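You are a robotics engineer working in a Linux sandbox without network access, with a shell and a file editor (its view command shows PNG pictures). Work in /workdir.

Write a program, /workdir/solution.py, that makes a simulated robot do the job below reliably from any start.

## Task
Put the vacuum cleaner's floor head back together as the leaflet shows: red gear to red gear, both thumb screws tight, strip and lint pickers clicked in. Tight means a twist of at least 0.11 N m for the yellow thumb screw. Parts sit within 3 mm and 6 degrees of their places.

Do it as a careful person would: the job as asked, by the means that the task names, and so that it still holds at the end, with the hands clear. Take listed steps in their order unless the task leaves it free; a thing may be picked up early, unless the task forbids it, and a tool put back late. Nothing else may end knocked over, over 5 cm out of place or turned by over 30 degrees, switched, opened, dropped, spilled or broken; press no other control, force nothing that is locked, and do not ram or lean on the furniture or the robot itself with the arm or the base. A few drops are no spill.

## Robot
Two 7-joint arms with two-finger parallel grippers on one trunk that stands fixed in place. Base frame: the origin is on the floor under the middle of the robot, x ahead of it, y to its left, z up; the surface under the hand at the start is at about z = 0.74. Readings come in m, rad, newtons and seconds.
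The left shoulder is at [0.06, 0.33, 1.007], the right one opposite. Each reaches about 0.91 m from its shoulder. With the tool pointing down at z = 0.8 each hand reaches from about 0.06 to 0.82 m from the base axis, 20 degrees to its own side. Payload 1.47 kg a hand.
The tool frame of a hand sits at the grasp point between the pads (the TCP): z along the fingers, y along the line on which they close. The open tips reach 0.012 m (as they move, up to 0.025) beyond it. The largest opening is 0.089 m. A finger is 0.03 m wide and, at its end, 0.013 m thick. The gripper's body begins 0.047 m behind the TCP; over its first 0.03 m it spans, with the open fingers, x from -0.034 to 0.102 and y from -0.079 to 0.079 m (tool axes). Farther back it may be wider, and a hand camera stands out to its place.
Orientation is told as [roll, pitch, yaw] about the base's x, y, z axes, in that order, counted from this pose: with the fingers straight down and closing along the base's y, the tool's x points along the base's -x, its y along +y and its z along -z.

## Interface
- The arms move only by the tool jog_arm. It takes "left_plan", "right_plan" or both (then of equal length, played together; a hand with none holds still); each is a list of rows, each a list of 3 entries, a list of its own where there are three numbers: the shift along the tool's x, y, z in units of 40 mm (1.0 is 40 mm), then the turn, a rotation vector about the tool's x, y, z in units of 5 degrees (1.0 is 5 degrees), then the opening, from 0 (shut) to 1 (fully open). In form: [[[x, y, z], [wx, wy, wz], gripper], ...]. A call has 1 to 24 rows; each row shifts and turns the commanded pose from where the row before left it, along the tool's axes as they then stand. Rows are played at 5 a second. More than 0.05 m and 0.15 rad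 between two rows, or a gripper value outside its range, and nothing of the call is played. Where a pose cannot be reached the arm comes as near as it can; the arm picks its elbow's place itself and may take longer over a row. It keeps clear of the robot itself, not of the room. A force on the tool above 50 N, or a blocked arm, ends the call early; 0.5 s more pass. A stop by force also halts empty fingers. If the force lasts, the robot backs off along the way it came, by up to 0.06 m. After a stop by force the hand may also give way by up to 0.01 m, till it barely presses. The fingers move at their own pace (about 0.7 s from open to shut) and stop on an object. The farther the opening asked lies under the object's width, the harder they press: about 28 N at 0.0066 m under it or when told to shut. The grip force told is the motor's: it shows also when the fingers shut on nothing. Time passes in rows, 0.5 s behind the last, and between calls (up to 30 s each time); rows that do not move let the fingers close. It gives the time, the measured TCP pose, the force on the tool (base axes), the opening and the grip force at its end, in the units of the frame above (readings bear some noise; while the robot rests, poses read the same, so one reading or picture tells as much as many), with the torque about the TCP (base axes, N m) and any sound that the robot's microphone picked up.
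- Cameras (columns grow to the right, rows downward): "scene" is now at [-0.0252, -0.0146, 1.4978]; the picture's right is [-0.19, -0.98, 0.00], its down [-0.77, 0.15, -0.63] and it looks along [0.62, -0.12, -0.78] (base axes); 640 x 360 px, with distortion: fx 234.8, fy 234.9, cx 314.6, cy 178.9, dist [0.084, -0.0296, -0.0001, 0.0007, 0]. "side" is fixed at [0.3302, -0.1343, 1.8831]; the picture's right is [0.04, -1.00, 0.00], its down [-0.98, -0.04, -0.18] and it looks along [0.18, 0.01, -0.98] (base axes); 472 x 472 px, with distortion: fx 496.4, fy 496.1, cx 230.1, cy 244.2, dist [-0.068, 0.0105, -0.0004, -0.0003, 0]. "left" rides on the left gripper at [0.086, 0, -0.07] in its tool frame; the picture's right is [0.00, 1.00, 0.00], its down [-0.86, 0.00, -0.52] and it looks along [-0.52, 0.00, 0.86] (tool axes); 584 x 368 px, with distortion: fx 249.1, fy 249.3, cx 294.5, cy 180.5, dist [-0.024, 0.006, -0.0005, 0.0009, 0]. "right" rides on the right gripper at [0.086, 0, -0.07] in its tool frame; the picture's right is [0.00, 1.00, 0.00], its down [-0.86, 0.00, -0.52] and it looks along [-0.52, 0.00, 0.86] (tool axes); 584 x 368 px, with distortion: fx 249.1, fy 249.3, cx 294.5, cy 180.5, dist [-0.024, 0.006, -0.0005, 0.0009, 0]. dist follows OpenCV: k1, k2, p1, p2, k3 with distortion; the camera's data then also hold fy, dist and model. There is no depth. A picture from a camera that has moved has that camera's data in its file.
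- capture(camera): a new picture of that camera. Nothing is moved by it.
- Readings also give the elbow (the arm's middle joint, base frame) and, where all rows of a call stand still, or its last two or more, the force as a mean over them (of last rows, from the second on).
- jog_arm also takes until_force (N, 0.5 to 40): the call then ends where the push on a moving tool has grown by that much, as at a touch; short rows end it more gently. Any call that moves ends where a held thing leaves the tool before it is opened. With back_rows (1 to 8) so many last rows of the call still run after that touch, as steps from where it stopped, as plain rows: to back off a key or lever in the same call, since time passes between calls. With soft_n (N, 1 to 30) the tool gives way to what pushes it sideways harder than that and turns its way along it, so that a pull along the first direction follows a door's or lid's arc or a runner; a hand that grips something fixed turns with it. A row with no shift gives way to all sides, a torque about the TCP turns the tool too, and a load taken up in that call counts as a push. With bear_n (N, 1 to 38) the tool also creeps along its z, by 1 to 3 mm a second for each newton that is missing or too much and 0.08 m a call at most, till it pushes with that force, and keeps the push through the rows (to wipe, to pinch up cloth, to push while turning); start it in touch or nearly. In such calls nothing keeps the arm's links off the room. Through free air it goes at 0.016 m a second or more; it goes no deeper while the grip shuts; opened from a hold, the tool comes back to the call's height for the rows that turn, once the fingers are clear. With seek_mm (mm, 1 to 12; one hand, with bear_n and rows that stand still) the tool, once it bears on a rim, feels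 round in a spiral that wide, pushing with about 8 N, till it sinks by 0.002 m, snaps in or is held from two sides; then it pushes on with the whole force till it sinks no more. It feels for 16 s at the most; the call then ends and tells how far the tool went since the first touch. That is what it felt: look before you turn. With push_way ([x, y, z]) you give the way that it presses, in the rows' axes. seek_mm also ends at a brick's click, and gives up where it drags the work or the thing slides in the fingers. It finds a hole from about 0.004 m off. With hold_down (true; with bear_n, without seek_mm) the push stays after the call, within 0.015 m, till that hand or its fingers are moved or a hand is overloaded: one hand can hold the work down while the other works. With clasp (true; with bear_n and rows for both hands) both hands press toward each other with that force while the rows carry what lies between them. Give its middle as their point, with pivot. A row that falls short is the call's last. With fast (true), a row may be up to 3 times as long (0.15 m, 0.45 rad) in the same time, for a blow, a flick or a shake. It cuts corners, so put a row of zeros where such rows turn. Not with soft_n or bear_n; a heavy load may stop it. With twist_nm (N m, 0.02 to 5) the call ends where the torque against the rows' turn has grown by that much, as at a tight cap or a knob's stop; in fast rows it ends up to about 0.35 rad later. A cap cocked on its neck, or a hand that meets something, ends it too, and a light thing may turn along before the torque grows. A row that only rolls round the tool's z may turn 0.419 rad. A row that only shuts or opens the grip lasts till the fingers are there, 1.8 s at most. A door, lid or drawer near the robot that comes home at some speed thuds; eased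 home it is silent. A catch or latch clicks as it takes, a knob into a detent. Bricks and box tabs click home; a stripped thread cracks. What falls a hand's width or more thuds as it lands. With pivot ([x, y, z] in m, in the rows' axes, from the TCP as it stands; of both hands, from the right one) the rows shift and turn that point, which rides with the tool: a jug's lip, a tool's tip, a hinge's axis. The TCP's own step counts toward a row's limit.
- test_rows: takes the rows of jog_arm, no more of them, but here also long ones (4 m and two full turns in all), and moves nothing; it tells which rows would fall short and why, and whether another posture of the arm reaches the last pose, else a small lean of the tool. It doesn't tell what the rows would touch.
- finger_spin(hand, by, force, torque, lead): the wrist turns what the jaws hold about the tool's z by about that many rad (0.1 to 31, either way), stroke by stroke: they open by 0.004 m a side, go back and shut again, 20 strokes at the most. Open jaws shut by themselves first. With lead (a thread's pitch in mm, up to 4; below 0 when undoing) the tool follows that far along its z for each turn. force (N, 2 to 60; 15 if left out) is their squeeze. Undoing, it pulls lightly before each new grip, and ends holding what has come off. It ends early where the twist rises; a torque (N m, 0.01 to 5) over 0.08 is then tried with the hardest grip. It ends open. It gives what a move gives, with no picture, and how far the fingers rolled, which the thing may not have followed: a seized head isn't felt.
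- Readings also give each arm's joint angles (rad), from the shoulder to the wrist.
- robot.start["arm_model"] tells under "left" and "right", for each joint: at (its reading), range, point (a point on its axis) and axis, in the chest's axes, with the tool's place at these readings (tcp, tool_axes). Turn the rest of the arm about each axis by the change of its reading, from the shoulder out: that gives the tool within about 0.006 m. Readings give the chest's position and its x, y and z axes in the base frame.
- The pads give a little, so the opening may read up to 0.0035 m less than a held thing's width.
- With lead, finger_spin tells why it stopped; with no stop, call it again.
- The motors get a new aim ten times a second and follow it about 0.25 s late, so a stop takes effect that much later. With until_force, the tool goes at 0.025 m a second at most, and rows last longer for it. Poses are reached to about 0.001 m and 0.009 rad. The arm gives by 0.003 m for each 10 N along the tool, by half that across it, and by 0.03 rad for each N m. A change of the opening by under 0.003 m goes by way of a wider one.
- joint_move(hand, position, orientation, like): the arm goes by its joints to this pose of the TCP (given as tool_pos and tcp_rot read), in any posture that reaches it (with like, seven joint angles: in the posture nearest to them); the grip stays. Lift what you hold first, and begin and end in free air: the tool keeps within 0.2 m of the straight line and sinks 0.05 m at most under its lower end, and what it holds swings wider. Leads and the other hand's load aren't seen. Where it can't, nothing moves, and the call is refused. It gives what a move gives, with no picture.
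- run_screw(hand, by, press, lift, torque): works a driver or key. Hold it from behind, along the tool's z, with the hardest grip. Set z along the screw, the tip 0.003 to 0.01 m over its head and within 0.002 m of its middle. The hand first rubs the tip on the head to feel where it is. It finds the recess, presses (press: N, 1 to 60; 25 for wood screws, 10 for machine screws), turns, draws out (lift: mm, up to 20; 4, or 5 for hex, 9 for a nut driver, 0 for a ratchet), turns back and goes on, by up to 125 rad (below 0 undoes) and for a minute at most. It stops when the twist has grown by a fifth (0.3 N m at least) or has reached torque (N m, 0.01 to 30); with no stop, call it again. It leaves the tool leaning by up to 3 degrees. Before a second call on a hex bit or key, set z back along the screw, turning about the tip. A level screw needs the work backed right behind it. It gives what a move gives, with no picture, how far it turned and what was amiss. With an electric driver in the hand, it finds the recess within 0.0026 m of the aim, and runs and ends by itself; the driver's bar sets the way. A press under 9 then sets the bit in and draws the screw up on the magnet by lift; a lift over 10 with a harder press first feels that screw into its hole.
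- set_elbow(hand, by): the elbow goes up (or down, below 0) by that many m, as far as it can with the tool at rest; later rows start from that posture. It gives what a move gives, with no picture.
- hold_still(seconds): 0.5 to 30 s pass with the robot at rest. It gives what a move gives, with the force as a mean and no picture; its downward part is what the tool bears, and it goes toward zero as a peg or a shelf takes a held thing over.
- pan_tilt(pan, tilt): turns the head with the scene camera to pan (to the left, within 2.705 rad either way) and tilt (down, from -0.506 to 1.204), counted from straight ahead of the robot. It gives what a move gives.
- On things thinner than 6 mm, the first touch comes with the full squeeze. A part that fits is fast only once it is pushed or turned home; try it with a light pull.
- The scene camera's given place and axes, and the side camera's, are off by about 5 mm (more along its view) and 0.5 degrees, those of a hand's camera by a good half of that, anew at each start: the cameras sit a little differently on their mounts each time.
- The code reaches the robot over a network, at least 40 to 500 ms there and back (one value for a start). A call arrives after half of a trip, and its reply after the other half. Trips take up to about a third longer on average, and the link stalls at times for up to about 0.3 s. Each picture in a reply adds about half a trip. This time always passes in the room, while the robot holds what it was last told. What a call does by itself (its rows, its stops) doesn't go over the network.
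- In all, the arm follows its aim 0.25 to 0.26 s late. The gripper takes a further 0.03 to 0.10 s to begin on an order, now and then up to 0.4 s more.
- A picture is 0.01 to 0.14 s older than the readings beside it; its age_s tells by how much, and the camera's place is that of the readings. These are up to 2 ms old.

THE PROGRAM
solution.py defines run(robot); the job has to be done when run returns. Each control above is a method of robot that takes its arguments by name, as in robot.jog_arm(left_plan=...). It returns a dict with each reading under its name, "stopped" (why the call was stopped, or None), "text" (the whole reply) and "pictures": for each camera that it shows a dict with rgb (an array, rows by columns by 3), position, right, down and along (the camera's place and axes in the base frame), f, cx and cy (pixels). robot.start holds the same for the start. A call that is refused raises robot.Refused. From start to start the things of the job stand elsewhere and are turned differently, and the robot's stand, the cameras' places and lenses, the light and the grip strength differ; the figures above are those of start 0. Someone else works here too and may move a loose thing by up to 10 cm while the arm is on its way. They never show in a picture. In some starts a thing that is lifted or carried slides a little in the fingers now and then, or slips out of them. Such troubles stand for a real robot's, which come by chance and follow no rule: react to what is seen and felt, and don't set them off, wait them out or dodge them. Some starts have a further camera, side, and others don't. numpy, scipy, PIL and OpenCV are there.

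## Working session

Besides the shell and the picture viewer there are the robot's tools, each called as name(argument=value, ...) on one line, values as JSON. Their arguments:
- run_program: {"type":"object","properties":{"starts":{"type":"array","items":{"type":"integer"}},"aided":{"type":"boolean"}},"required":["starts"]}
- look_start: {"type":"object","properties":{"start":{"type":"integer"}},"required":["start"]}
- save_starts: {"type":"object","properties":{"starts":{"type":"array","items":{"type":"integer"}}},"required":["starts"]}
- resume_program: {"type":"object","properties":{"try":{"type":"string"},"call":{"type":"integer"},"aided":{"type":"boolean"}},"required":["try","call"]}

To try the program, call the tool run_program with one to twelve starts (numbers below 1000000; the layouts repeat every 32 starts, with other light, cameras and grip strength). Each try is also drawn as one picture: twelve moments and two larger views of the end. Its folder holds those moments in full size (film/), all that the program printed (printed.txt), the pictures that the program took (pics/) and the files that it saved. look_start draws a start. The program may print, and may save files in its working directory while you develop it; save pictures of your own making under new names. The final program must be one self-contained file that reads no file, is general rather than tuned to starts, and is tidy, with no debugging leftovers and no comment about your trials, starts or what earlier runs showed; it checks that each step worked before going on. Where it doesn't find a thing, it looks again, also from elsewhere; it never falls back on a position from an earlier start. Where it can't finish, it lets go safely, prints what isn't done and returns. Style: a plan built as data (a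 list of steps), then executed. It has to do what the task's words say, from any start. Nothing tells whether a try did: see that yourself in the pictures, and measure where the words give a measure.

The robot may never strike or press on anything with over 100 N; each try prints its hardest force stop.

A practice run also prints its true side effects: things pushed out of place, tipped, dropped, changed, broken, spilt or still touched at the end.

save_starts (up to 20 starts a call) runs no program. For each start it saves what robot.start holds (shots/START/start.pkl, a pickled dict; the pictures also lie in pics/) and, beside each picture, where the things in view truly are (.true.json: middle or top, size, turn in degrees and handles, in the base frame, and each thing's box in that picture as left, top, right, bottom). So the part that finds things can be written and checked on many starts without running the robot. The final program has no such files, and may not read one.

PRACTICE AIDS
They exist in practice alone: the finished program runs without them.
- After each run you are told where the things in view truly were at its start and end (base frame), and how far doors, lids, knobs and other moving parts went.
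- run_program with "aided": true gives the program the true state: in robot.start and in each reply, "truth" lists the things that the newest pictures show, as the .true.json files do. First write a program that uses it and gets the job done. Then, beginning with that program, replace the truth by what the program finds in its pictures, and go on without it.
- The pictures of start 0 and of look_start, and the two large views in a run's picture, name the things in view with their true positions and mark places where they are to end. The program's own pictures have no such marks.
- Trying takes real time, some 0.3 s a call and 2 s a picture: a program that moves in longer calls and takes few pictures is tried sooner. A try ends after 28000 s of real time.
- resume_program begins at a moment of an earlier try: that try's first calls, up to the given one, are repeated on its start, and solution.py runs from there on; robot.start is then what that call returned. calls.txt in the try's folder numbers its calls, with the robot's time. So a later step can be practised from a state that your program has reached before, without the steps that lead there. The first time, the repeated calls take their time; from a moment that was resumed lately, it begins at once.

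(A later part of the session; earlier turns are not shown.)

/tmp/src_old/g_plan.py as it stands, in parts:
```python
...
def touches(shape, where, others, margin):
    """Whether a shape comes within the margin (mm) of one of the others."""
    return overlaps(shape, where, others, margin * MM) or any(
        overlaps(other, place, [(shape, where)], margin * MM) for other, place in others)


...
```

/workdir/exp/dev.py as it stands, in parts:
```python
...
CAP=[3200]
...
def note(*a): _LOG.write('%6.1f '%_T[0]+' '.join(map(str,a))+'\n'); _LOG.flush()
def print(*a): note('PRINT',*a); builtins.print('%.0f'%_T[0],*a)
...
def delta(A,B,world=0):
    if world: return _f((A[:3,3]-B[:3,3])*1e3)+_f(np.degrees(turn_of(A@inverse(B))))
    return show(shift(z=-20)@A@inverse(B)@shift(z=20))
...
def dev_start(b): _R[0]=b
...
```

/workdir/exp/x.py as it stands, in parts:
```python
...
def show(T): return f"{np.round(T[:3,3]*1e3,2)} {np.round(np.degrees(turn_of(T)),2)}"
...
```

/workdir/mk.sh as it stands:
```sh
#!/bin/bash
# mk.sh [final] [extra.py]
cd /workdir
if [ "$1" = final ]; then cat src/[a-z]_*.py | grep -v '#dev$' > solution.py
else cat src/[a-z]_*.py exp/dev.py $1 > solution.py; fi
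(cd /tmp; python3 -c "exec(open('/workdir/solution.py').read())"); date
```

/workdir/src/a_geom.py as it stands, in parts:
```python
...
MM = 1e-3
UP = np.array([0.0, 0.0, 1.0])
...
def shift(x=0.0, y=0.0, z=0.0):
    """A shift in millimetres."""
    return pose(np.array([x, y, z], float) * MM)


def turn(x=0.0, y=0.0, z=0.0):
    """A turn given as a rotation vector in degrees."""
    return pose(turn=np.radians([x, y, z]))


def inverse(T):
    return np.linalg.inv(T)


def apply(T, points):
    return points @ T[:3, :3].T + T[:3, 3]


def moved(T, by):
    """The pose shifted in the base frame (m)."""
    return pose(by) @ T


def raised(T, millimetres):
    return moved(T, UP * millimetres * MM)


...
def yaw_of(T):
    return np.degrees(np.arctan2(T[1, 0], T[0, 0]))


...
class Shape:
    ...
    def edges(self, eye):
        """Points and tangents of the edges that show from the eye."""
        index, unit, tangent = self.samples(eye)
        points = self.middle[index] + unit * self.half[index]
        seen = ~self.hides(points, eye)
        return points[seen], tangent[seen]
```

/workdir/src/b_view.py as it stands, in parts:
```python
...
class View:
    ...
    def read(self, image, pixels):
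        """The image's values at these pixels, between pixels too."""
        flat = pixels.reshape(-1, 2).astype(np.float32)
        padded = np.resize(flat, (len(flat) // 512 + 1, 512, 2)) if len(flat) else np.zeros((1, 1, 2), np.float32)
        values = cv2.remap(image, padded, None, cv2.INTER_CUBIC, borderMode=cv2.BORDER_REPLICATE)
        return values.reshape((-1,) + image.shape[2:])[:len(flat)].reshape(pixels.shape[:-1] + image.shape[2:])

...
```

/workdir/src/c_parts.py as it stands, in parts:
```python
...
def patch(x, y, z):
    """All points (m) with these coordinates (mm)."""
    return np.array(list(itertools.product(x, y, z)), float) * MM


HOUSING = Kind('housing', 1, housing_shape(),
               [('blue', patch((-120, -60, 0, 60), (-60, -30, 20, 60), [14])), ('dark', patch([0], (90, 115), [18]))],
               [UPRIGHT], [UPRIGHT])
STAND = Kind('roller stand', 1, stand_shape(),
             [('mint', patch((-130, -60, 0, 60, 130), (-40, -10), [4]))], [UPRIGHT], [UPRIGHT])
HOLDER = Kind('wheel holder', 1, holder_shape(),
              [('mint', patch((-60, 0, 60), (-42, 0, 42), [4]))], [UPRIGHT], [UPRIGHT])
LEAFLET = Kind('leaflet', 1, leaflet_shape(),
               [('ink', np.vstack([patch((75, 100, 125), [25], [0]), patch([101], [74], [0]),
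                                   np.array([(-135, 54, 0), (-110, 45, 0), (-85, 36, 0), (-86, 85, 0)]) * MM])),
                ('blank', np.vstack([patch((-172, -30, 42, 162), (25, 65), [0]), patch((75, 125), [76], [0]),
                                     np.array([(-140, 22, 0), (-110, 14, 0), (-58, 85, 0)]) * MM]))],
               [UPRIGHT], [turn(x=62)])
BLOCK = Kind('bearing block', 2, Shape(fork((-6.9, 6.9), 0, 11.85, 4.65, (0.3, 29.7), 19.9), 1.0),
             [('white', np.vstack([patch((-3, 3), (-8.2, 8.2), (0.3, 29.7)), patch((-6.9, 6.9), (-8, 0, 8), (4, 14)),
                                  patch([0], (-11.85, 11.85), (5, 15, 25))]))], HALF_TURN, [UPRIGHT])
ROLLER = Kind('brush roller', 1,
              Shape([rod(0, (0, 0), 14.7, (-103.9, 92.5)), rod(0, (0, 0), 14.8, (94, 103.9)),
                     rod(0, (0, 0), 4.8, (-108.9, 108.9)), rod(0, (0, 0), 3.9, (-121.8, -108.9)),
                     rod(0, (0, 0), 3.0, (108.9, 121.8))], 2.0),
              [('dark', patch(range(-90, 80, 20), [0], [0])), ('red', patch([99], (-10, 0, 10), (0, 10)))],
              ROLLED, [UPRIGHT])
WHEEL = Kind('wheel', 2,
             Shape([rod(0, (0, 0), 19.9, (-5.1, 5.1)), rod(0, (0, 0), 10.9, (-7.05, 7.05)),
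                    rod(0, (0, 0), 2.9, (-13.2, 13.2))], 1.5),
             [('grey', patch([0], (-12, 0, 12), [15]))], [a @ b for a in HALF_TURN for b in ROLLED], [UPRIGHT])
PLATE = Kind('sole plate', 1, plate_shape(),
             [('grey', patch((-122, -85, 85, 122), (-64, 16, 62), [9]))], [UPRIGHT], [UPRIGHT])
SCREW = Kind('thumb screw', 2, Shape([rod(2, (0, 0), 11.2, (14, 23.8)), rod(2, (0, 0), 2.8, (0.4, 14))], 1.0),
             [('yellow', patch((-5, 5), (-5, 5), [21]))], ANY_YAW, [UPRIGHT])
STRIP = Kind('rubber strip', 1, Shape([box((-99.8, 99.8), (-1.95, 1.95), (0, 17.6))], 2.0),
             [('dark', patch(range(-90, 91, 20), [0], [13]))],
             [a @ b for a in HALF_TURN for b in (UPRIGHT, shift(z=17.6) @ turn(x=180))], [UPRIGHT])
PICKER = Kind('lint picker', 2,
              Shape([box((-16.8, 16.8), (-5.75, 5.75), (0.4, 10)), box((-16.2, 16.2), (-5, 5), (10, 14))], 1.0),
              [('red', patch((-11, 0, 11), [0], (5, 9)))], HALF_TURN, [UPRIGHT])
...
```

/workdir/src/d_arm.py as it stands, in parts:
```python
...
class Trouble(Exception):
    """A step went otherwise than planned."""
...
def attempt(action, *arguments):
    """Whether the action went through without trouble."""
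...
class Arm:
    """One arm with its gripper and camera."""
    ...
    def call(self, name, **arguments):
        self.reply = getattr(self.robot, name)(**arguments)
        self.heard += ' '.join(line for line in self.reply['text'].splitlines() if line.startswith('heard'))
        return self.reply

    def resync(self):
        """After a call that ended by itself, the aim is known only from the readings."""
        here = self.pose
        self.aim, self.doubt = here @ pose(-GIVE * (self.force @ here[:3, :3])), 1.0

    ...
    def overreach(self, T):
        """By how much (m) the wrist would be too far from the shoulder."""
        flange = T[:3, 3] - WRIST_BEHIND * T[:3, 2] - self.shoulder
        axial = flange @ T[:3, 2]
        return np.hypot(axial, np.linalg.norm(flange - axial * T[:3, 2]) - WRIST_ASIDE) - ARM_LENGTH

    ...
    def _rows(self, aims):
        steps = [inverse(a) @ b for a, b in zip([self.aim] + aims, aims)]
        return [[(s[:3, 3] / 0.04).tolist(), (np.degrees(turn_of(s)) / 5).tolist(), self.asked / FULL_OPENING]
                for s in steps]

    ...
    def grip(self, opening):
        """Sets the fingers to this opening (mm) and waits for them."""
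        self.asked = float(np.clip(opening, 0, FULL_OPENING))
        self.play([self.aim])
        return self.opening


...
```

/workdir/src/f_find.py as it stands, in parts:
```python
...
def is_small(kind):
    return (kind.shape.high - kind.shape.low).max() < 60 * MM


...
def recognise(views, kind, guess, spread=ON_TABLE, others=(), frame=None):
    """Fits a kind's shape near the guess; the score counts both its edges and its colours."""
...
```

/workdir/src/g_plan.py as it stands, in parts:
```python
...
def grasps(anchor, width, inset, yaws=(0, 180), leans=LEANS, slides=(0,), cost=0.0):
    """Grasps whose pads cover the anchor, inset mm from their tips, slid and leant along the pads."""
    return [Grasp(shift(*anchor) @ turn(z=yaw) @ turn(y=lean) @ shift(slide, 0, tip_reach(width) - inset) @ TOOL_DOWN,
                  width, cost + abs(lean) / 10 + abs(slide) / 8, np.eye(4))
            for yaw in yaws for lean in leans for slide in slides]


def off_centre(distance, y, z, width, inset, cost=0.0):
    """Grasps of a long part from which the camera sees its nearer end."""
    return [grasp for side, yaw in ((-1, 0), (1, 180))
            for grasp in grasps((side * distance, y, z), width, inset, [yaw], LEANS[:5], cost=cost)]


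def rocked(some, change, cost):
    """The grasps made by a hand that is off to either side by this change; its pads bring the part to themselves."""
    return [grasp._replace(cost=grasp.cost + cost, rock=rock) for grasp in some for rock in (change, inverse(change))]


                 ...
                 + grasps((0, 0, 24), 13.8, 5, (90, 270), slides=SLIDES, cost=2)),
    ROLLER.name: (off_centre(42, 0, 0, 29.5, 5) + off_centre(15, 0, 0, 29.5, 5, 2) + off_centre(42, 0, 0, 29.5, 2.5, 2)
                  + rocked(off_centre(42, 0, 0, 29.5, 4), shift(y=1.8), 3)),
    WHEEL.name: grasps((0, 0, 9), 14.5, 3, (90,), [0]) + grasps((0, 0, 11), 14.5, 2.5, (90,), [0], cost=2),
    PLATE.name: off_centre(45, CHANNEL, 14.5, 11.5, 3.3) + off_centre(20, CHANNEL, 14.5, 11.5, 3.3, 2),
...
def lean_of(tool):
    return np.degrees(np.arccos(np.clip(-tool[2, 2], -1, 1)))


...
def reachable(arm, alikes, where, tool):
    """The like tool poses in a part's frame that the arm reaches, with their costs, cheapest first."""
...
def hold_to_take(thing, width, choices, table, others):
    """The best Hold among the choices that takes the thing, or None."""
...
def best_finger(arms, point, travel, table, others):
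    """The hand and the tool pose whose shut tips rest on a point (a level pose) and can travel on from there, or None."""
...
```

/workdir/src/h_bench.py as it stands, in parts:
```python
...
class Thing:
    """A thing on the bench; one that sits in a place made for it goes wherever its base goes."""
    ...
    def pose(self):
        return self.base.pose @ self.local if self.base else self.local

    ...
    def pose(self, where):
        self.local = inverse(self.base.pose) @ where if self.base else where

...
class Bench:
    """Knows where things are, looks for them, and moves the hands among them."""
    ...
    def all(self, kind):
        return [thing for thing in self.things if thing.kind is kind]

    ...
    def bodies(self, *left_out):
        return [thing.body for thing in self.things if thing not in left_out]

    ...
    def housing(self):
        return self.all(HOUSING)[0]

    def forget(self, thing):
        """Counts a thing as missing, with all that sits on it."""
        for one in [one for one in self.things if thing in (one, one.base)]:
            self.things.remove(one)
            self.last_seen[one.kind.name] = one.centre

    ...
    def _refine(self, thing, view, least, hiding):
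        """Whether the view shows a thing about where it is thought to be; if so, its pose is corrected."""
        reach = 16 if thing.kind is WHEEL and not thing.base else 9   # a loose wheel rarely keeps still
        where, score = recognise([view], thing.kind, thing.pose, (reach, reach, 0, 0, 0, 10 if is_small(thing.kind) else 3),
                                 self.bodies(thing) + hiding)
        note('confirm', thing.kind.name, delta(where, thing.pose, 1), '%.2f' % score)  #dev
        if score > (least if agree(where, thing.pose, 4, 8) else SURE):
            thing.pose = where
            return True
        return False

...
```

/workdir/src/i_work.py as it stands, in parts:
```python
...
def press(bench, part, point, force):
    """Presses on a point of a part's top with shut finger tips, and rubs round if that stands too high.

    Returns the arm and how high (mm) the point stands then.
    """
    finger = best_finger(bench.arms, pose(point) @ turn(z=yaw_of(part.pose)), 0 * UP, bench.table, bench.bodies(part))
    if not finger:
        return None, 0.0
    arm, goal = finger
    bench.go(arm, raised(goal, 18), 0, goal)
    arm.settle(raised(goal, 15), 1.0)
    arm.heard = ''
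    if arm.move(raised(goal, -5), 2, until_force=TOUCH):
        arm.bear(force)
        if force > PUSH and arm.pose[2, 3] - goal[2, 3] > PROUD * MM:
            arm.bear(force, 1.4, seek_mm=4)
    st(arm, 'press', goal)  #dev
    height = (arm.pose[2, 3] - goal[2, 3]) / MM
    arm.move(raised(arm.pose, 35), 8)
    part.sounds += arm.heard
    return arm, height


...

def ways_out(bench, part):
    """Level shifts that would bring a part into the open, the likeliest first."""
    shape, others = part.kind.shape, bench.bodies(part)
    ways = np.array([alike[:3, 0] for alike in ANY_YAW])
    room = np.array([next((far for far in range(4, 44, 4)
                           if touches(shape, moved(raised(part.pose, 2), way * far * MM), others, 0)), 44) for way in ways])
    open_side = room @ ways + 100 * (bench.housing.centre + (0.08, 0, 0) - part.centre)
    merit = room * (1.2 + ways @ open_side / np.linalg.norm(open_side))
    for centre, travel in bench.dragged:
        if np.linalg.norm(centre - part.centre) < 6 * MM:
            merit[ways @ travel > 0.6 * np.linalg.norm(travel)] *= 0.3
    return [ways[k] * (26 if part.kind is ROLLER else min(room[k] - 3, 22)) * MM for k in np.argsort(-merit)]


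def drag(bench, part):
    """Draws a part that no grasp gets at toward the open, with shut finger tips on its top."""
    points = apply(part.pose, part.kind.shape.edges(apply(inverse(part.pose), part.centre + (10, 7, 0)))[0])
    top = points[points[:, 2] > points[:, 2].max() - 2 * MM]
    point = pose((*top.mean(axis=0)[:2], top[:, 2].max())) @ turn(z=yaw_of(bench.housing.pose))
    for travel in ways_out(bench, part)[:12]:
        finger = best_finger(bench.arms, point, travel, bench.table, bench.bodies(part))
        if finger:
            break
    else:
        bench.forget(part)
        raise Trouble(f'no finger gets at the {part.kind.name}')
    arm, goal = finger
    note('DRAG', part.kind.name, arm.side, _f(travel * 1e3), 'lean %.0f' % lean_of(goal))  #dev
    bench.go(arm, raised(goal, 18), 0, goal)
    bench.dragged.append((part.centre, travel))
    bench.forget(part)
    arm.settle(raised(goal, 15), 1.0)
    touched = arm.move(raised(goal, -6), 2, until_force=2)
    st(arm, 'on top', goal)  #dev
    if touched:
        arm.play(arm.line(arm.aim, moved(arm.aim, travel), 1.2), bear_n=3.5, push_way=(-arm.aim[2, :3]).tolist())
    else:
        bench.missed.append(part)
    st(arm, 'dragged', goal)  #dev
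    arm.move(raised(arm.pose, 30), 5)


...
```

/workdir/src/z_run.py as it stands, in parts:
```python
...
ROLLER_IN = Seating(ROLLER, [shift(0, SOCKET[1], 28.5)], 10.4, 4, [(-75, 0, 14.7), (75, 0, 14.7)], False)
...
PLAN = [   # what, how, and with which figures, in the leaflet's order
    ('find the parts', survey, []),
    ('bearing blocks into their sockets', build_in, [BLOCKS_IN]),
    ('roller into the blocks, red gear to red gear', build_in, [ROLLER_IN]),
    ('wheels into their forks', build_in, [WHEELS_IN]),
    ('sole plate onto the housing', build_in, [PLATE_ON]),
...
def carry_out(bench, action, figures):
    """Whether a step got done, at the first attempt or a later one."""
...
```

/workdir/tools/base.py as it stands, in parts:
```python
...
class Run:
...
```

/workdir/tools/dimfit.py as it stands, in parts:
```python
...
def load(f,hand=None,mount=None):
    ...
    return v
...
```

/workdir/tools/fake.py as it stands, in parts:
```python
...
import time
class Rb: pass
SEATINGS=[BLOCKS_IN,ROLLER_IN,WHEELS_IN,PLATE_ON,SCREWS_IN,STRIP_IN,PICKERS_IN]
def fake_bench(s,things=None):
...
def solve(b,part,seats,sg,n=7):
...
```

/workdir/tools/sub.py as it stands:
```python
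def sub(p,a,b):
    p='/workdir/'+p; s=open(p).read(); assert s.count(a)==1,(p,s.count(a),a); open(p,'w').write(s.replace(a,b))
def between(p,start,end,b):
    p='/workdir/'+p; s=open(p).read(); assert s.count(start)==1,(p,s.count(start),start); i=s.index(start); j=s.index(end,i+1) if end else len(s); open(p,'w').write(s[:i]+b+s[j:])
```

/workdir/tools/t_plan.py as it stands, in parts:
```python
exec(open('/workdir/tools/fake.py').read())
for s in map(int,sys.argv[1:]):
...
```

```bash
cd /workdir && cp -r src /tmp/src_022 && cat > /tmp/p.py <<'EOF'
exec(open('/workdir/tools/sub.py').read())
between('src/h_bench.py','''        reach = 16 if thing.kind is WHEEL and not thing.base else 9''','''        if score > (least if agree''','''        reach = 16 if thing.kind is WHEEL and not thing.base else 9   # a loose wheel rarely keeps still
        swing, others = 10 if is_small(thing.kind) else 3, self.bodies(thing) + hiding
        near, wide = (recognise([view], thing.kind, thing.pose, spread, others)
                      for spread in ((1.5, 1.5, 0, 0, 0, swing / 2), (reach, reach, 0, 0, 0, swing)))
        where, score = wide if wide.score > near.score + 0.08 else near
        note('confirm', thing.kind.name, delta(where, thing.pose, 1), '%.2f' % score, '(wide %.2f)' % wide.score)  #dev
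''')
between('src/i_work.py','def ways_out(bench, part):','''    arm, goal = finger
    note('DRAG\'''','''def ways_out(bench, part):
    """Level directions in which a part would get into the open, each with its room (mm); the likeliest first."""
    shape, others = part.kind.shape, bench.bodies(part)
    yaws = yaw_of(part.pose) + np.array((90, -90)) if part.kind is ROLLER else range(0, 360, 15)
    ways = np.array([turn(z=yaw)[:3, 0] for yaw in yaws])
    room = np.array([next((far for far in range(4, 44, 4)
                           if touches(shape, moved(raised(part.pose, 2), way * far * MM), others, 0)), 44)
                     for way in ways])
    open_side = room @ ways + 100 * (bench.housing.centre + (0.08, 0, 0) - part.centre)
    merit = room * (1.2 + ways @ open_side / np.linalg.norm(open_side))
    for centre, travel in bench.dragged:
        if np.linalg.norm(centre - part.centre) < 6 * MM:
            merit[ways @ travel > 0.6 * np.linalg.norm(travel)] *= 0.3
    return [(ways[k], room[k]) for k in np.argsort(-merit)]


def strokes(bench, part):
    """Points of a part for a finger to bear on, each with the shift that draws the part toward the open."""
    points = apply(part.pose, part.kind.shape.edges(apply(inverse(part.pose), part.centre + (10, 7, 0)))[0])
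    top = points[points[:, 2] > points[:, 2].max() - 2 * MM]
    for way, room in ways_out(bench, part)[:12]:
        if part.kind is ROLLER:   # it rolls under the finger, which therefore begins beyond its top
            for point in apply(part.pose, patch((0, 60, -60), [0], [0])):
                yield point + (12 * UP - 8.4 * way) * MM, 22 * MM * way
        else:
            yield (*top.mean(axis=0)[:2], top[:, 2].max()), min(room - 3, 22) * MM * way


def drag(bench, part):
    """Draws a part that no grasp gets at toward the open, with shut finger tips on its top."""
    for point, travel in strokes(bench, part):
        finger = best_finger(bench.arms, pose(point) @ turn(z=yaw_of(bench.housing.pose)), travel, bench.table,
                             bench.bodies(part))
        if finger:
            break
    else:
        bench.forget(part)
        raise Trouble(f'no finger gets at the {part.kind.name}')
''')
sub('src/g_plan.py','''(side * 15, side * 25, side * 35),''','''side * np.array((15, 25, 35, 45)),''')
sub('tools/fake.py','''    pts=apply(part.pose,part.kind.shape.edges(apply(inverse(part.pose),part.centre+(10,7,0)))[0]); top=pts[pts[:,2]>pts[:,2].max()-2*MM]
    point=pose((*top.mean(axis=0)[:2],top[:,2].max()))@turn(z=yaw_of(b.housing.pose))
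    for tr in ways_out(b,part)[:12]:
        if best_finger(b.arms,point,tr,b.table,b.bodies(part)): return 'drag',tr
''','''    for pt,tr in strokes(b,part):
        f=best_finger(b.arms,pose(pt)@turn(z=yaw_of(b.housing.pose)),tr,b.table,b.bodies(part))
        if f:
            if VERB: print('drag',np.round(np.array(pt)*1e3),np.round(tr*1e3),f[0].side,round(lean_of(f[1])))
            return 'drag',tr
''')
sub('tools/fake.py','class Rb: pass','class Rb: pass\nVERB=0')
EOF
python3 /tmp/p.py && ./mk.sh && cat > /tmp/t27.py <<'EOF'
exec(open('/workdir/tools/fake.py').read())
VERB=1
r=Run('022_start27')
for k in (23,28):
    d=r.looks[k] if hasattr(r,'looks') else None
    break
import pickle
L=pickle.load(open('/workdir/runs/022_start27/looks.pkl','rb'))
K={k.name:k for k in (HOUSING,LEAFLET,PLATE,STAND,HOLDER,ROLLER,STRIP,WHEEL,SCREW,PICKER,BLOCK)}
for x in (838.6,848):
    things=[Thing(K[n],p) for n,p,b in L[22]['things']]
    b=fake_bench(27,things); ro=b.all(ROLLER)[0]; ro.pose=moved(ro.pose,(x*MM-ro.pose[0,3],0,0))
    t=time.time(); print(x,solve(b,ro,ROLLER_IN.seats,ROLLER_IN),time.time()-t,ro.pose[:3,3])
EOF
OMP_NUM_THREADS=1 python3 /tmp/t27.py
```

```text
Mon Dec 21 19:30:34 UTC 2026
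drag [847. -31. 767.] [-22.   0.   0.] right 45
drag [836. -30. 767.] [-22.   0.   0.] right 35
drag [808. -30. 767.] [22. -0. -0.] right 35
drag [836. -30. 767.] [-22.   0.   0.] right 35
drag [808. -30. 767.] [22. -0. -0.] right 35
drag [819. -30. 767.] [22. -0. -0.] right 35
drag [847. -31. 767.] [-22.   0.   0.] right 45
838.6 ['drag', 'drag', 'drag', 'drag', 'drag', 'drag', 'drag'] 16.8738214969635 [ 0.82760054 -0.03040723  0.755     ]
drag [856. -31. 767.] [-22.   0.   0.] right 45
drag [845. -30. 767.] [-22.   0.   0.] right 45
drag [834. -30. 767.] [-22.   0.   0.] right 35
drag [807. -30. 767.] [22. -0. -0.] right 35
drag [834. -30. 767.] [-22.   0.   0.] right 35
drag [807. -30. 767.] [22. -0. -0.] right 35
drag [818. -30. 767.] [22. -0. -0.] right 35
848 ['drag', 'drag', 'drag', 'drag', 'drag', 'drag', 'drag'] 16.025539875030518 [ 0.83700054 -0.03040723  0.755     ]
```

```bash
cd /workdir && cat > /tmp/t27b.py <<'EOF'
exec(open('/workdir/tools/fake.py').read())
import pickle
L=pickle.load(open('/workdir/runs/022_start27/looks.pkl','rb'))
K={k.name:k for k in (HOUSING,LEAFLET,PLATE,STAND,HOLDER,ROLLER,STRIP,WHEEL,SCREW,PICKER,BLOCK)}
for x in (838,827,820,816,810,805,801):
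    things=[Thing(K[n],p) for n,p,b in L[22]['things']]
    b=fake_bench(27,things); ro=b.all(ROLLER)[0]; ro.pose=moved(ro.pose,(x*MM-ro.pose[0,3],0,0))
    out=[]
    for d,inset in ((42,5),(42,2.5),(70,2.5),(85,2.5),(70,0),(85,0)):
        res=[]
        for side,yaw in ((-1,0),(1,180)):
          for g in grasps((side*d,0,0),29.5,inset,[yaw],(0,10,-10,20,-20,30,-30,40,-40)):
            for a in b.arms:
                ch=reachable(a,ROLLER.alike,ro.pose,g.tool)
                h=hold_to_take(ro,29.5,ch,b.table,b.bodies(ro))
                if h: res.append((round(h.cost+g.cost,1),a.side[0],round(g.cost*10),round(lean_of(ro.pose@h.tool)),round(-a.overreach(raised(ro.pose@h.tool,25))*1e3)))
        out.append((d,inset,sorted(res)[:1]))
    print(x,out)
EOF
OMP_NUM_THREADS=1 python3 /tmp/t27b.py
```

```text
838 [(42, 5, []), (42, 2.5, []), (70, 2.5, []), (85, 2.5, []), (70, 0, []), (85, 0, [(np.float64(6.3), 'r', 10, 22, 5)])]
827 [(42, 5, []), (42, 2.5, []), (70, 2.5, []), (85, 2.5, [(np.float64(5.4), 'r', 0, 20, 4)]), (70, 0, [(np.float64(5.8), 'r', 10, 22, 12)]), (85, 0, [(np.float64(5.3), 'r', 0, 20, 5)])]
820 [(42, 5, []), (42, 2.5, []), (70, 2.5, [(np.float64(7.4), 'r', 0, 20, 6)]), (85, 2.5, [(np.float64(6.8), 'r', 0, 20, 11)]), (70, 0, [(np.float64(7.1), 'r', 10, 22, 19)]), (85, 0, [(np.float64(6.6), 'r', 10, 22, 23)])]
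816 [(42, 5, []), (42, 2.5, []), (70, 2.5, []), (85, 2.5, []), (70, 0, []), (85, 0, [(np.float64(7.1), 'l', 10, 22, 7)])]
810 [(42, 5, []), (42, 2.5, []), (70, 2.5, []), (85, 2.5, []), (70, 0, []), (85, 0, [(np.float64(7.8), 'l', 10, 22, 13)])]
805 [(42, 5, []), (42, 2.5, []), (70, 2.5, []), (85, 2.5, []), (70, 0, []), (85, 0, [(np.float64(7.3), 'l', 10, 22, 17)])]
801 [(42, 5, []), (42, 2.5, []), (70, 2.5, []), (85, 2.5, []), (70, 0, []), (85, 0, [])]
```

```bash
cd /workdir && cat > /tmp/p.py <<'EOF'
exec(open('/workdir/tools/sub.py').read())
sub('src/i_work.py','''yield point + (12 * UP - 8.4 * way) * MM, 22 * MM * way''','''yield point + (12.7 * UP - 7.4 * way) * MM, 16 * MM * way''')
sub('src/g_plan.py','''    ROLLER.name: (off_centre(42, 0, 0, 29.5, 5) + off_centre(15, 0, 0, 29.5, 5, 2) + off_centre(42, 0, 0, 29.5, 2.5, 2)
                  + rocked(off_centre(42, 0, 0, 29.5, 4), shift(y=1.8), 3)),''','''    ROLLER.name: (off_centre(42, 0, 0, 29.5, 5) + off_centre(15, 0, 0, 29.5, 5, 2)
                  + off_centre(42, 0, 0, 29.5, 2.5, 2) + off_centre(86, 0, 0, 29.5, 2.5, 6)
                  + rocked(off_centre(42, 0, 0, 29.5, 4), shift(y=1.8), 3)),''')
EOF
python3 /tmp/p.py && ./mk.sh && OMP_NUM_THREADS=1 python3 /tmp/t27.py; OMP_NUM_THREADS=1 python3 tools/t_plan.py 7 16
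```

```text
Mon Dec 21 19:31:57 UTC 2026
drag [846. -31. 768.] [-16.   0.   0.] right 45
drag [838. -31. 768.] [-16.   0.   0.] right 35
838.6 ['drag', 'drag', 'stopr17', 'gor2'] 7.542468309402466 [ 0.76227909 -0.07359528  0.77      ]
drag [855. -31. 768.] [-16.   0.   0.] right 45
drag [847. -31. 768.] [-16.   0.   0.] right 45
drag [839. -30. 768.] [-16.   0.   0.] right 45
848 ['drag', 'drag', 'drag', 'stopr17', 'gor2'] 9.581990242004395 [ 0.76227909 -0.07359528  0.77      ]
7 bl:r1 bl:l1 ro:r4 wh:l1 wh:l1 pl:r1 sc:l0 sc:r0 st:r0 pi:l0 pi:r0 6s
16 bl:l0 bl:r1 ro:r0 wh:l1 wh:l1 pl:r1 sc:l0 sc:l3 st:r0 pi:r0 pi:l1 5s
```

```bash
cd /workdir && cat tools/lay.py | head -30; python3 tools/lay.py | cut -c1-220 | head -40
```

```text
import json,glob,sys,pickle
def things(s):
    th={}
    for f in glob.glob(f'shots/{s}/pics/*.true.json'):
        for t in json.load(open(f))['things']:
            th[(t['name'],tuple(t['centre']))]=t
    return [th[k] for k in sorted(th)]
if __name__=='__main__':
  ab={'brush roller':'R','grey wheel':'W','leaflet':'L','red lint picker':'P','roller stand':'St','rubber strip':'Sr','sole plate':'So','vacuum head housing':'H','wheel holder':'Wh','white bearing block':'B','yellow thumb screw':'Y'}
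  for s in range(32):
    out=[]
    for t in things(s):
        a=ab.get(t['name'],t['name'])
        if a in('W','Sr'): 
            if a=='W' and t['tilt']==11: continue
            if a=='Sr' and t['tilt']==0 and t['centre'][2]==0.754: continue
        c=t['centre']
        e=''
        if t['tilt'] not in (0,) and not(a=='R' and t['tilt']==7): e=f"!t{t['tilt']}"
        if a in 'PBY' and t['foot_top_z'][0]>0.741: e+=f"!z{t['foot_top_z'][0]}"
        out.append(f"{a}({c[0]*1000:.0f},{c[1]*1000:.0f}"+(f",{t['yaw']:.0f}" if a not in 'Y' else '')+f"){e}")
    print(s,'side' if glob.glob(f'shots/{s}/pics/*side.png') else 'NOSIDE',' '.join(out))
0 side R(771,-135,-93) L(961,-184,-90) P(501,102,-30) P(565,174,-32) St(749,-134,-93) So(590,-524,-166) H(542,-121,-85) Wh(677,119,-90) B(437,83,114) B(543,271,-138) Y(599,238) Y(765,102)
1 side R(557,-169,-88) L(729,-137,-88) P(226,-25,79) P(318,138,-54) St(535,-170,-88) So(390,-488,29) H(359,-160,-89) Wh(427,151,-92) B(453,266,-36) B(652,181,143) Y(374,84)!z0.745 Y(536,128)
2 side R(770,-147,-89) P(564,150,122) P(623,171,124) St(749,-147,-89) So(584,-519,58) H(556,-150,-87) Wh(735,127,-91) B(493,19,-109) B(762,265,-81) Y(529,284) Y(611,112)
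3 side R(712,-197,-92) P(409,-25,48) P(454,137,-88) St(691,-197,-92) So(598,-532,-63) H(516,-200,-89) Wh(605,70,-90) B(545,238,-27) B(707,-7,-95) Y(483,-12) Y(779,109)
4 side R(717,-277,-89) P(439,7,-93) P(489,-43,37) St(696,-278,-89) So(551,-582,-29) H(500,-246,-93) Wh(589,5,-96) B(387,24,178) B(474,23,35) Y(704,-60) Y(799,0)
5 side R(761,-131,-96) P(475,135,50) P(706,178,78) So(615,-497,-150) H(533,-177,-82) Wh(613,125,-95) B(463,199,164) B(771,163,-25) Y(541,261) Y(586,254)
6 side R(696,-215,-87) P(470,35,-40) P(712,15,-44) St(674,-216,-87) So(476,-534,-105) H(490,-209,95) Wh(605,70,-90) B(682,172,-113) B(695,83,-53) Y(482,84) Y(560,33)!t4!z0.746
7 side R(731,-90,91)!t169 P(320,-19,94) P(409,124,-177) St(645,-154,-85) So(524,-445,163) H(459,-116,-91) Wh(580,139,-98) B(344,252,27) B(492,160,25) Y(426,317) Y(457,91)
8 side R(782,-127,-91) L(923,-242,-91) P(455,53,-131) P(650,23,164) St(760,-127,-91) So(610,-464,-48) H(553,-149,-90) Wh(632,154,-108) B(475,214,-19) B(810,55,-128) Y(506,24) Y(742,138)
9 side R(658,-169,-85) P(348,-18,102) P(587,70,93) St(636,-170,-85) So(507,-556,52) H(456,-237,-89) Wh(506,37,-86) B(545,141,71) B(646,211,117) Y(392,6) Y(644,107)
10 side R(725,-292,-87) P(666,185,140) P(716,143,-96) So(601,-529,-1) H(489,-247,-93) Wh(496,54,-96) B(378,46,-157) B(538,226,20) Y(469,-60) Y(644,53)
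11 side R(770,-182,-85) P(510,-2,153) P(552,42,23) So(647,-525,121) H(549,-191,-94) Wh(679,65,-88) B(699,194,120) B(795,45,152) Y(537,131) Y(810,119)
12 side R(655,-33,-83) P(371,223,100) P(392,385,86) St(634,-35,-83) So(502,-411,109) H(435,-50,87) Wh(473,272,-85) B(313,204,56) B(642,235,-78) Y(438,146) Y(697,307)
13 side R(755,-179,-92) P(499,29,-24) P(776,76,-9) So(576,-524,-16) H(540,-195,-98) Wh(618,72,-111) B(679,205,50) B(829,-43,175) Y(457,150) Y(519,193)
14 side R(764,-89,-90) P(456,138,168) P(672,242,-122) St(742,-89,-90) So(571,-480,75) H(571,-115,-90) Wh(566,132,-66) B(434,2,170) B(510,301,-74) Y(507,251) Y(745,101)
15 side R(671,-174,-85) L(827,-128,-88) P(395,190,118) P(479,131,-60) St(649,-176,-85) So(521,-536,-55) H(462,-179,-89) Wh(575,76,-87) B(323,-181,-161) B(360,40,-67) Y(420,5) Y(670,43)
16 side R(584,-312,-177) P(444,84,-72) P(523,170,60) St(688,-150,-89) So(605,-528,-12) H(490,-122,-79) Wh(605,120,-90) B(505,96,-73) B(637,285,-123) Y(464,277) Y(711,48)
17 side R(723,-68,-89) P(432,101,164) P(482,264,-6) St(701,-68,-89) So(617,-454,-25) H(488,-108,-98) Wh(629,175,-87) B(426,238,79) B(559,321,-113) Y(478,110) Y(720,223)
18 side R(811,-92,-95) P(616,46,-13) P(802,200,-129) So(703,-413,-1) H(597,-153,-83) B(583,115,-148) B(669,34,178) Y(503,200) Y(588,165)
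19 side R(668,-258,-94) L(839,-221,-91) P(396,-42,-110) P(421,147,82) St(647,-256,-94) So(510,-580,29) H(455,-247,-90) Wh(501,18,-81) B(345,14,-50) B(611,61,95) Y(318,-195) Y(627,-57)
20 side R(720,-167,-89) P(669,238,-93) P(736,147,-71) St(698,-167,-89) So(623,-446,-175) H(522,-125,88) Wh(615,106,-93) B(455,176,-71) B(727,86,140) Y(461,121) Y(524,205)
21 side R(761,-121,-92) P(464,33,-100) P(601,250,-86) So(670,-470,83) H(555,-150,-90) Wh(694,111,-94) B(495,107,58) B(577,46,-126) Y(663,249) Y(809,165)
22 side R(775,-187,-92) P(422,88,-10) P(564,86,52) St(753,-187,-92) So(595,-511,102) H(519,-136,119) Wh(655,120,-90) B(633,266,-32) B(841,39,-151) Y(551,146) Y(735,103)
23 side R(704,-70,-100) P(494,262,-107) P(743,137,-142) St(682,-66,-100) So(608,-468,82) H(476,-88,-91) Wh(612,173,-97) B(431,221,117) B(636,304,-116) Y(490,160) Y(709,196)
24 side R(700,-56,-88) P(401,298,154) P(701,205,4) St(679,-57,-88) So(518,-383,-25) H(489,-52,-93) Wh(597,273,-88) B(386,178,-136) B(432,123,-98) Y(497,126) Y(625,129)
25 side R(762,-41,-93) P(482,113,-159) P(559,119,-5) St(740,-40,-93) So(626,-425,-46) H(562,-68,-91) Wh(651,229,-101) B(480,189,-103) B(507,328,176) Y(414,196) Y(764,207)
26 side R(772,-95,-89) P(440,75,-98) P(766,221,-80) St(751,-96,-89) So(628,-450,55) H(555,-100,-90) Wh(623,153,-95) B(495,157,160) B(497,95,135) Y(716,301) Y(751,98)
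27 side R(840,-30,89)!t139 P(438,116,-42) P(457,265,-58) St(742,-75,-85) So(577,-413,-118) H(560,-71,-89) Wh(655,170,-90) B(525,248,-39) B(749,153,1) Y(467,164) Y(523,180)
28 side R(764,-189,-86) P(493,116,-58) P(591,249,57) So(546,-473,89) H(543,-168,-88) Wh(678,86,-94) B(476,276,132) B(557,108,-124) Y(728,218) Y(771,97)
29 side R(757,-150,-90) P(502,122,96) P(533,48,-138) St(735,-150,-90) So(639,-488,-105) H(569,-153,-89) Wh(644,126,-90) B(586,249,89) B(637,302,-17) Y(461,39) Y(747,182)
30 side R(671,-185,-89) P(420,29,84) P(450,195,52) St(649,-186,-89) So(523,-539,78) H(460,-203,-88) Wh(542,66,-59) B(335,68,-25) B(415,90,-101) Y(328,-151) Y(373,146)
31 side R(723,-96,-86) P(439,237,-45) P(499,291,-125) St(702,-98,-86) So(566,-428,-10) H(492,-115,-96) Wh(628,176,-92) B(407,103,135) B(532,166,96) Y(484,341) Y(534,106)
```

```bash
cd /workdir && cat > exp/e12.py <<'EOF'
exec(open('/dev/null').read()) if 0 else None
CAP[0]=1500
_RNG=[None]; _DROPS={}; DROP=[()]
_play=Arm.play
def _drop_play(self,aims,**o):
    if _RNG[0] is None: _RNG[0]=np.random.default_rng(int(self.robot.start['left_tool_pos'][0]*1e5))
    rng=_RNG[0]; L=self.load
    if L and L.kind in DROP[0] and len(aims)>10 and not o and _DROPS.get(L.kind.name,0)<L.kind.count and not getattr(L,'rolled',0):
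        L.rolled=1; _DROPS[L.kind.name]=_DROPS.get(L.kind.name,0)+1
        k=int(rng.integers(max(2,len(aims)//4),len(aims)-2))
        r=_play(self,aims[:k])
        if r: return r
        rows=self._rows(aims[k:k+3])
        for row in rows[1:]: row[2]=(L.width+7)/89
        self.call('jog_arm',**{self.side+'_plan':rows}); self.resync()
        note('LETGO',L.kind.name,show(self.pose@L.held))
        self.asked=L.width+7
        _play(self,[raised(self.aim,15)]); self.grip(0)
        return 'let go in practice'
    return _play(self,aims,**o)
Arm.play=_drop_play
def turn_home(b,s,t): pass
MODES=__MODES__
def run(robot):
    bench=Bench(robot); dev_start(bench)
    if not carry_out(bench,survey,[]): return
    c=apply(bench.housing.pose,np.array([0,.028,0]))[:2]*1e3
    steps,drops=MODES[min(MODES,key=lambda k:np.linalg.norm(c-k))]
    DROP[0]=[PLAN[i][2][0].kind for i in drops]
    for i in steps:
        title,action,figures=PLAN[i]
        note('=====',title)
        if not carry_out(bench,action,figures):
            print('Not done:',title); break
    else: print('all done')
    for arm in bench.arms: attempt(bench.park,arm)
EOF
sed -i 1d exp/e12.py
sed 's/__MODES__/{(560,-71):((1,2),()),(533,-177):((3,4,5),(3,4,5)),(516,-200):((4,6,7),(6,7)),(489,-52):((4,6,7),(4,6,7))}/' exp/e12.py > exp/x.py; ./mk.sh exp/x.py
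```

```text
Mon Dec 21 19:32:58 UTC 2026
```

run_program(starts=[27,5,3,24], aided=true)

```text
start 27: the program ran to its end; ended at 588 s after 335 calls; force stops 0; side effects: none; picture: runs/023_start27/film.png
truly, at the start (base frame, m): vacuum head housing middle [0.56, -0.071, 0.757], turned -89.0 degrees; brush roller middle [0.84, -0.03, 0.755], turned 89.0 degrees; sole plate middle [0.577, -0.413, 0.749], turned -118.0 degrees; white bearing block middle [0.749, 0.153, 0.755], turned 1.0 degrees; grey wheel middle [0.679, 0.205, 0.768], turned -90.0 degrees; white bearing block middle [0.525, 0.248, 0.755], turned -39.0 degrees; grey wheel middle [0.679, 0.135, 0.768], turned -90.0 degrees; rubber strip middle [0.712, -0.078, 0.754], turned -85.0 degrees; yellow thumb screw middle [0.523, 0.18, 0.752], turned -79.0 degrees; red lint picker middle [0.438, 0.116, 0.747], turned -42.0 degrees; yellow thumb screw middle [0.467, 0.164, 0.752], turned 57.0 degrees; red lint picker middle [0.457, 0.265, 0.747], turned -58.0 degrees; wheel holder middle [0.655, 0.17, 0.755], turned -90.0 degrees; roller stand middle [0.742, -0.075, 0.756], turned -85.0 degrees
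truly, at the end (base frame, m): vacuum head housing middle [0.561, -0.073, 0.757], turned -89.0 degrees; brush roller middle [0.496, -0.072, 0.768], turned -89.0 degrees; sole plate middle [0.577, -0.413, 0.749], turned -118.0 degrees; white bearing block middle [0.495, 0.044, 0.759], turned 91.0 degrees; grey wheel middle [0.679, 0.205, 0.768], turned -90.0 degrees; white bearing block middle [0.499, -0.19, 0.759], turned 91.0 degrees; grey wheel middle [0.679, 0.135, 0.768], turned -90.0 degrees; rubber strip middle [0.705, -0.075, 0.754], turned -87.0 degrees; yellow thumb screw middle [0.523, 0.18, 0.752], turned -79.0 degrees; red lint picker middle [0.438, 0.116, 0.747], turned -42.0 degrees; yellow thumb screw middle [0.467, 0.164, 0.752], turned 57.0 degrees; red lint picker middle [0.457, 0.265, 0.747], turned -58.0 degrees
456   the brush roller is not where it was
583 all done

start 5: the program ran to its end; ended at 1506 s after 882 calls; force stops 0; side effects: none; picture: runs/023_start5/film.png
truly, at the start (base frame, m): vacuum head housing middle [0.533, -0.177, 0.757], turned -82.0 degrees; brush roller middle [0.761, -0.131, 0.77], turned -96.0 degrees; sole plate middle [0.615, -0.497, 0.749], turned -150.0 degrees; white bearing block middle [0.771, 0.163, 0.755], turned -25.0 degrees; grey wheel middle [0.64, 0.157, 0.768], turned -95.0 degrees; white bearing block middle [0.463, 0.199, 0.755], turned 164.0 degrees; grey wheel middle [0.633, 0.088, 0.768], turned -95.0 degrees; rubber strip middle [0.71, -0.125, 0.754], turned -96.0 degrees; yellow thumb screw middle [0.541, 0.261, 0.752], turned 58.0 degrees; red lint picker middle [0.706, 0.178, 0.747], turned 78.0 degrees; yellow thumb screw middle [0.586, 0.254, 0.752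], turned 27.0 degrees; red lint picker middle [0.475, 0.135, 0.747], turned 50.0 degrees; wheel holder middle [0.613, 0.125, 0.755], turned -95.0 degrees
truly, at the end (base frame, m): vacuum head housing middle [0.531, -0.176, 0.757], turned -83.0 degrees; brush roller middle [0.761, -0.131, 0.77], turned -96.0 degrees; sole plate middle [0.504, -0.179, 0.776], turned -83.0 degrees; white bearing block middle [0.771, 0.163, 0.755], turned -25.0 degrees; grey wheel middle [0.537, -0.121, 0.77], turned 97.0 degrees; white bearing block middle [0.463, 0.199, 0.755], turned 164.0 degrees; grey wheel middle [0.552, -0.229, 0.77], turned 97.0 degrees; rubber strip middle [0.71, -0.125, 0.754], turned -96.0 degrees; yellow thumb screw middle [0.53, -0.064, 0.781], turned 64.0 degrees; red lint picker middle [0.706, 0.178, 0.747], turned 78.0 degrees; yellow thumb screw middle [0.503, 0.056, 0.752], turned -35.0 degrees; red lint picker middle [0.475, 0.135, 0.747], turned 50.0 degrees
136   the left hand was held up on its way: let go in practice
299   the left hand was held up on its way: let go in practice
513   the wheel is not where it was
575   the wheel is not where it was
701   the wheel is not where it was
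837   the wheel is not where it was
1159   the right hand was held up on its way: let go in practice
1300   the left hand was held up on its way: let go in practice
1375   the left hand was held up on its way: let go in practice
1501   dev time cap
1501 Not done: thumb screws in and tight

start 3: the program ran to its end; ended at 623 s after 456 calls; force stops 0; side effects: none; picture: runs/023_start3/film.png
truly, at the start (base frame, m): vacuum head housing middle [0.516, -0.2, 0.757], turned -89.0 degrees; brush roller middle [0.712, -0.197, 0.77], turned -92.0 degrees; sole plate middle [0.598, -0.532, 0.749], turned -63.0 degrees; white bearing block middle [0.707, -0.007, 0.755], turned -95.0 degrees; grey wheel middle [0.629, 0.105, 0.768], turned -90.0 degrees; white bearing block middle [0.545, 0.238, 0.755], turned -27.0 degrees; grey wheel middle [0.629, 0.035, 0.768], turned -90.0 degrees; rubber strip middle [0.661, -0.195, 0.754], turned -92.0 degrees; yellow thumb screw middle [0.779, 0.109, 0.752], turned -111.0 degrees; red lint picker middle [0.409, -0.025, 0.747], turned 48.0 degrees; yellow thumb screw middle [0.483, -0.012, 0.752], turned 16.0 degrees; red lint picker middle [0.454, 0.137, 0.747], turned -88.0 degrees; wheel holder middle [0.605, 0.07, 0.755], turned -90.0 degrees; roller stand middle [0.691, -0.197, 0.756], turned -92.0 degrees
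truly, at the end (base frame, m): vacuum head housing middle [0.517, -0.2, 0.757], turned -90.0 degrees; brush roller middle [0.712, -0.197, 0.77], turned -92.0 degrees; sole plate middle [0.489, -0.201, 0.776], turned -90.0 degrees; white bearing block middle [0.707, -0.007, 0.755], turned -95.0 degrees; grey wheel middle [0.629, 0.105, 0.768], turned -90.0 degrees; white bearing block middle [0.545, 0.238, 0.755], turned -27.0 degrees; grey wheel middle [0.629, 0.035, 0.768], turned -90.0 degrees; rubber strip middle [0.491, -0.201, 0.786], turned -89.0 degrees; yellow thumb screw middle [0.779, 0.109, 0.752], turned -111.0 degrees; red lint picker middle [0.53, -0.222, 0.784], turned -89.0 degrees; yellow thumb screw middle [0.522, -0.039, 0.749], turned 29.0 degrees; red lint picker middle [0.53, -0.179, 0.784], turned -89.0 degrees
209   the right hand was held up on its way: stopped in row 6 (right hand): the held thing left the tool; the commanded pose is now the measured one
315   the right hand was held up on its way: let go in practice
392   the right hand was held up on its way: let go in practice
619 all done

start 24: the program ran to its end; ended at 1108 s after 604 calls; force stops 0; side effects: none; picture: runs/023_start24/film.png
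truly, at the start (base frame, m): vacuum head housing middle [0.489, -0.052, 0.757], turned -93.0 degrees; brush roller middle [0.7, -0.056, 0.77], turned -88.0 degrees; sole plate middle [0.518, -0.383, 0.749], turned -25.0 degrees; white bearing block middle [0.386, 0.178, 0.755], turned -136.0 degrees; grey wheel middle [0.619, 0.309, 0.768], turned -88.0 degrees; white bearing block middle [0.432, 0.123, 0.755], turned -98.0 degrees; grey wheel middle [0.621, 0.239, 0.768], turned -88.0 degrees; rubber strip middle [0.649, -0.057, 0.754], turned -88.0 degrees; yellow thumb screw middle [0.497, 0.126, 0.752], turned -92.0 degrees; red lint picker middle [0.401, 0.298, 0.747], turned 154.0 degrees; yellow thumb screw middle [0.625, 0.129, 0.752], turned -163.0 degrees; red lint picker middle [0.701, 0.205, 0.747], turned 4.0 degrees; wheel holder middle [0.597, 0.273, 0.755], turned -88.0 degrees; roller stand middle [0.679, -0.057, 0.756], turned -88.0 degrees
truly, at the end (base frame, m): vacuum head housing middle [0.491, -0.05, 0.757], turned -93.0 degrees; brush roller middle [0.7, -0.056, 0.77], turned -88.0 degrees; sole plate middle [0.463, -0.048, 0.776], turned -93.0 degrees; white bearing block middle [0.386, 0.178, 0.755], turned -136.0 degrees; grey wheel middle [0.619, 0.309, 0.768], turned -88.0 degrees; white bearing block middle [0.432, 0.123, 0.755], turned -98.0 degrees; grey wheel middle [0.621, 0.239, 0.768], turned -88.0 degrees; rubber strip middle [0.465, -0.049, 0.786], turned -93.0 degrees; yellow thumb screw middle [0.497, 0.126, 0.752], turned -92.0 degrees; red lint picker middle [0.505, -0.029, 0.784], turned 86.0 degrees; yellow thumb screw middle [0.625, 0.129, 0.752], turned -163.0 degrees; red lint picker middle [0.503, -0.072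, 0.784], turned 87.0 degrees
192   the right hand was held up on its way: let go in practice
347   the right hand was held up on its way: let go in practice
502   the left hand was held up on its way: let go in practice
587   the left hand was held up on its way: let go in practice
1102 all done
```

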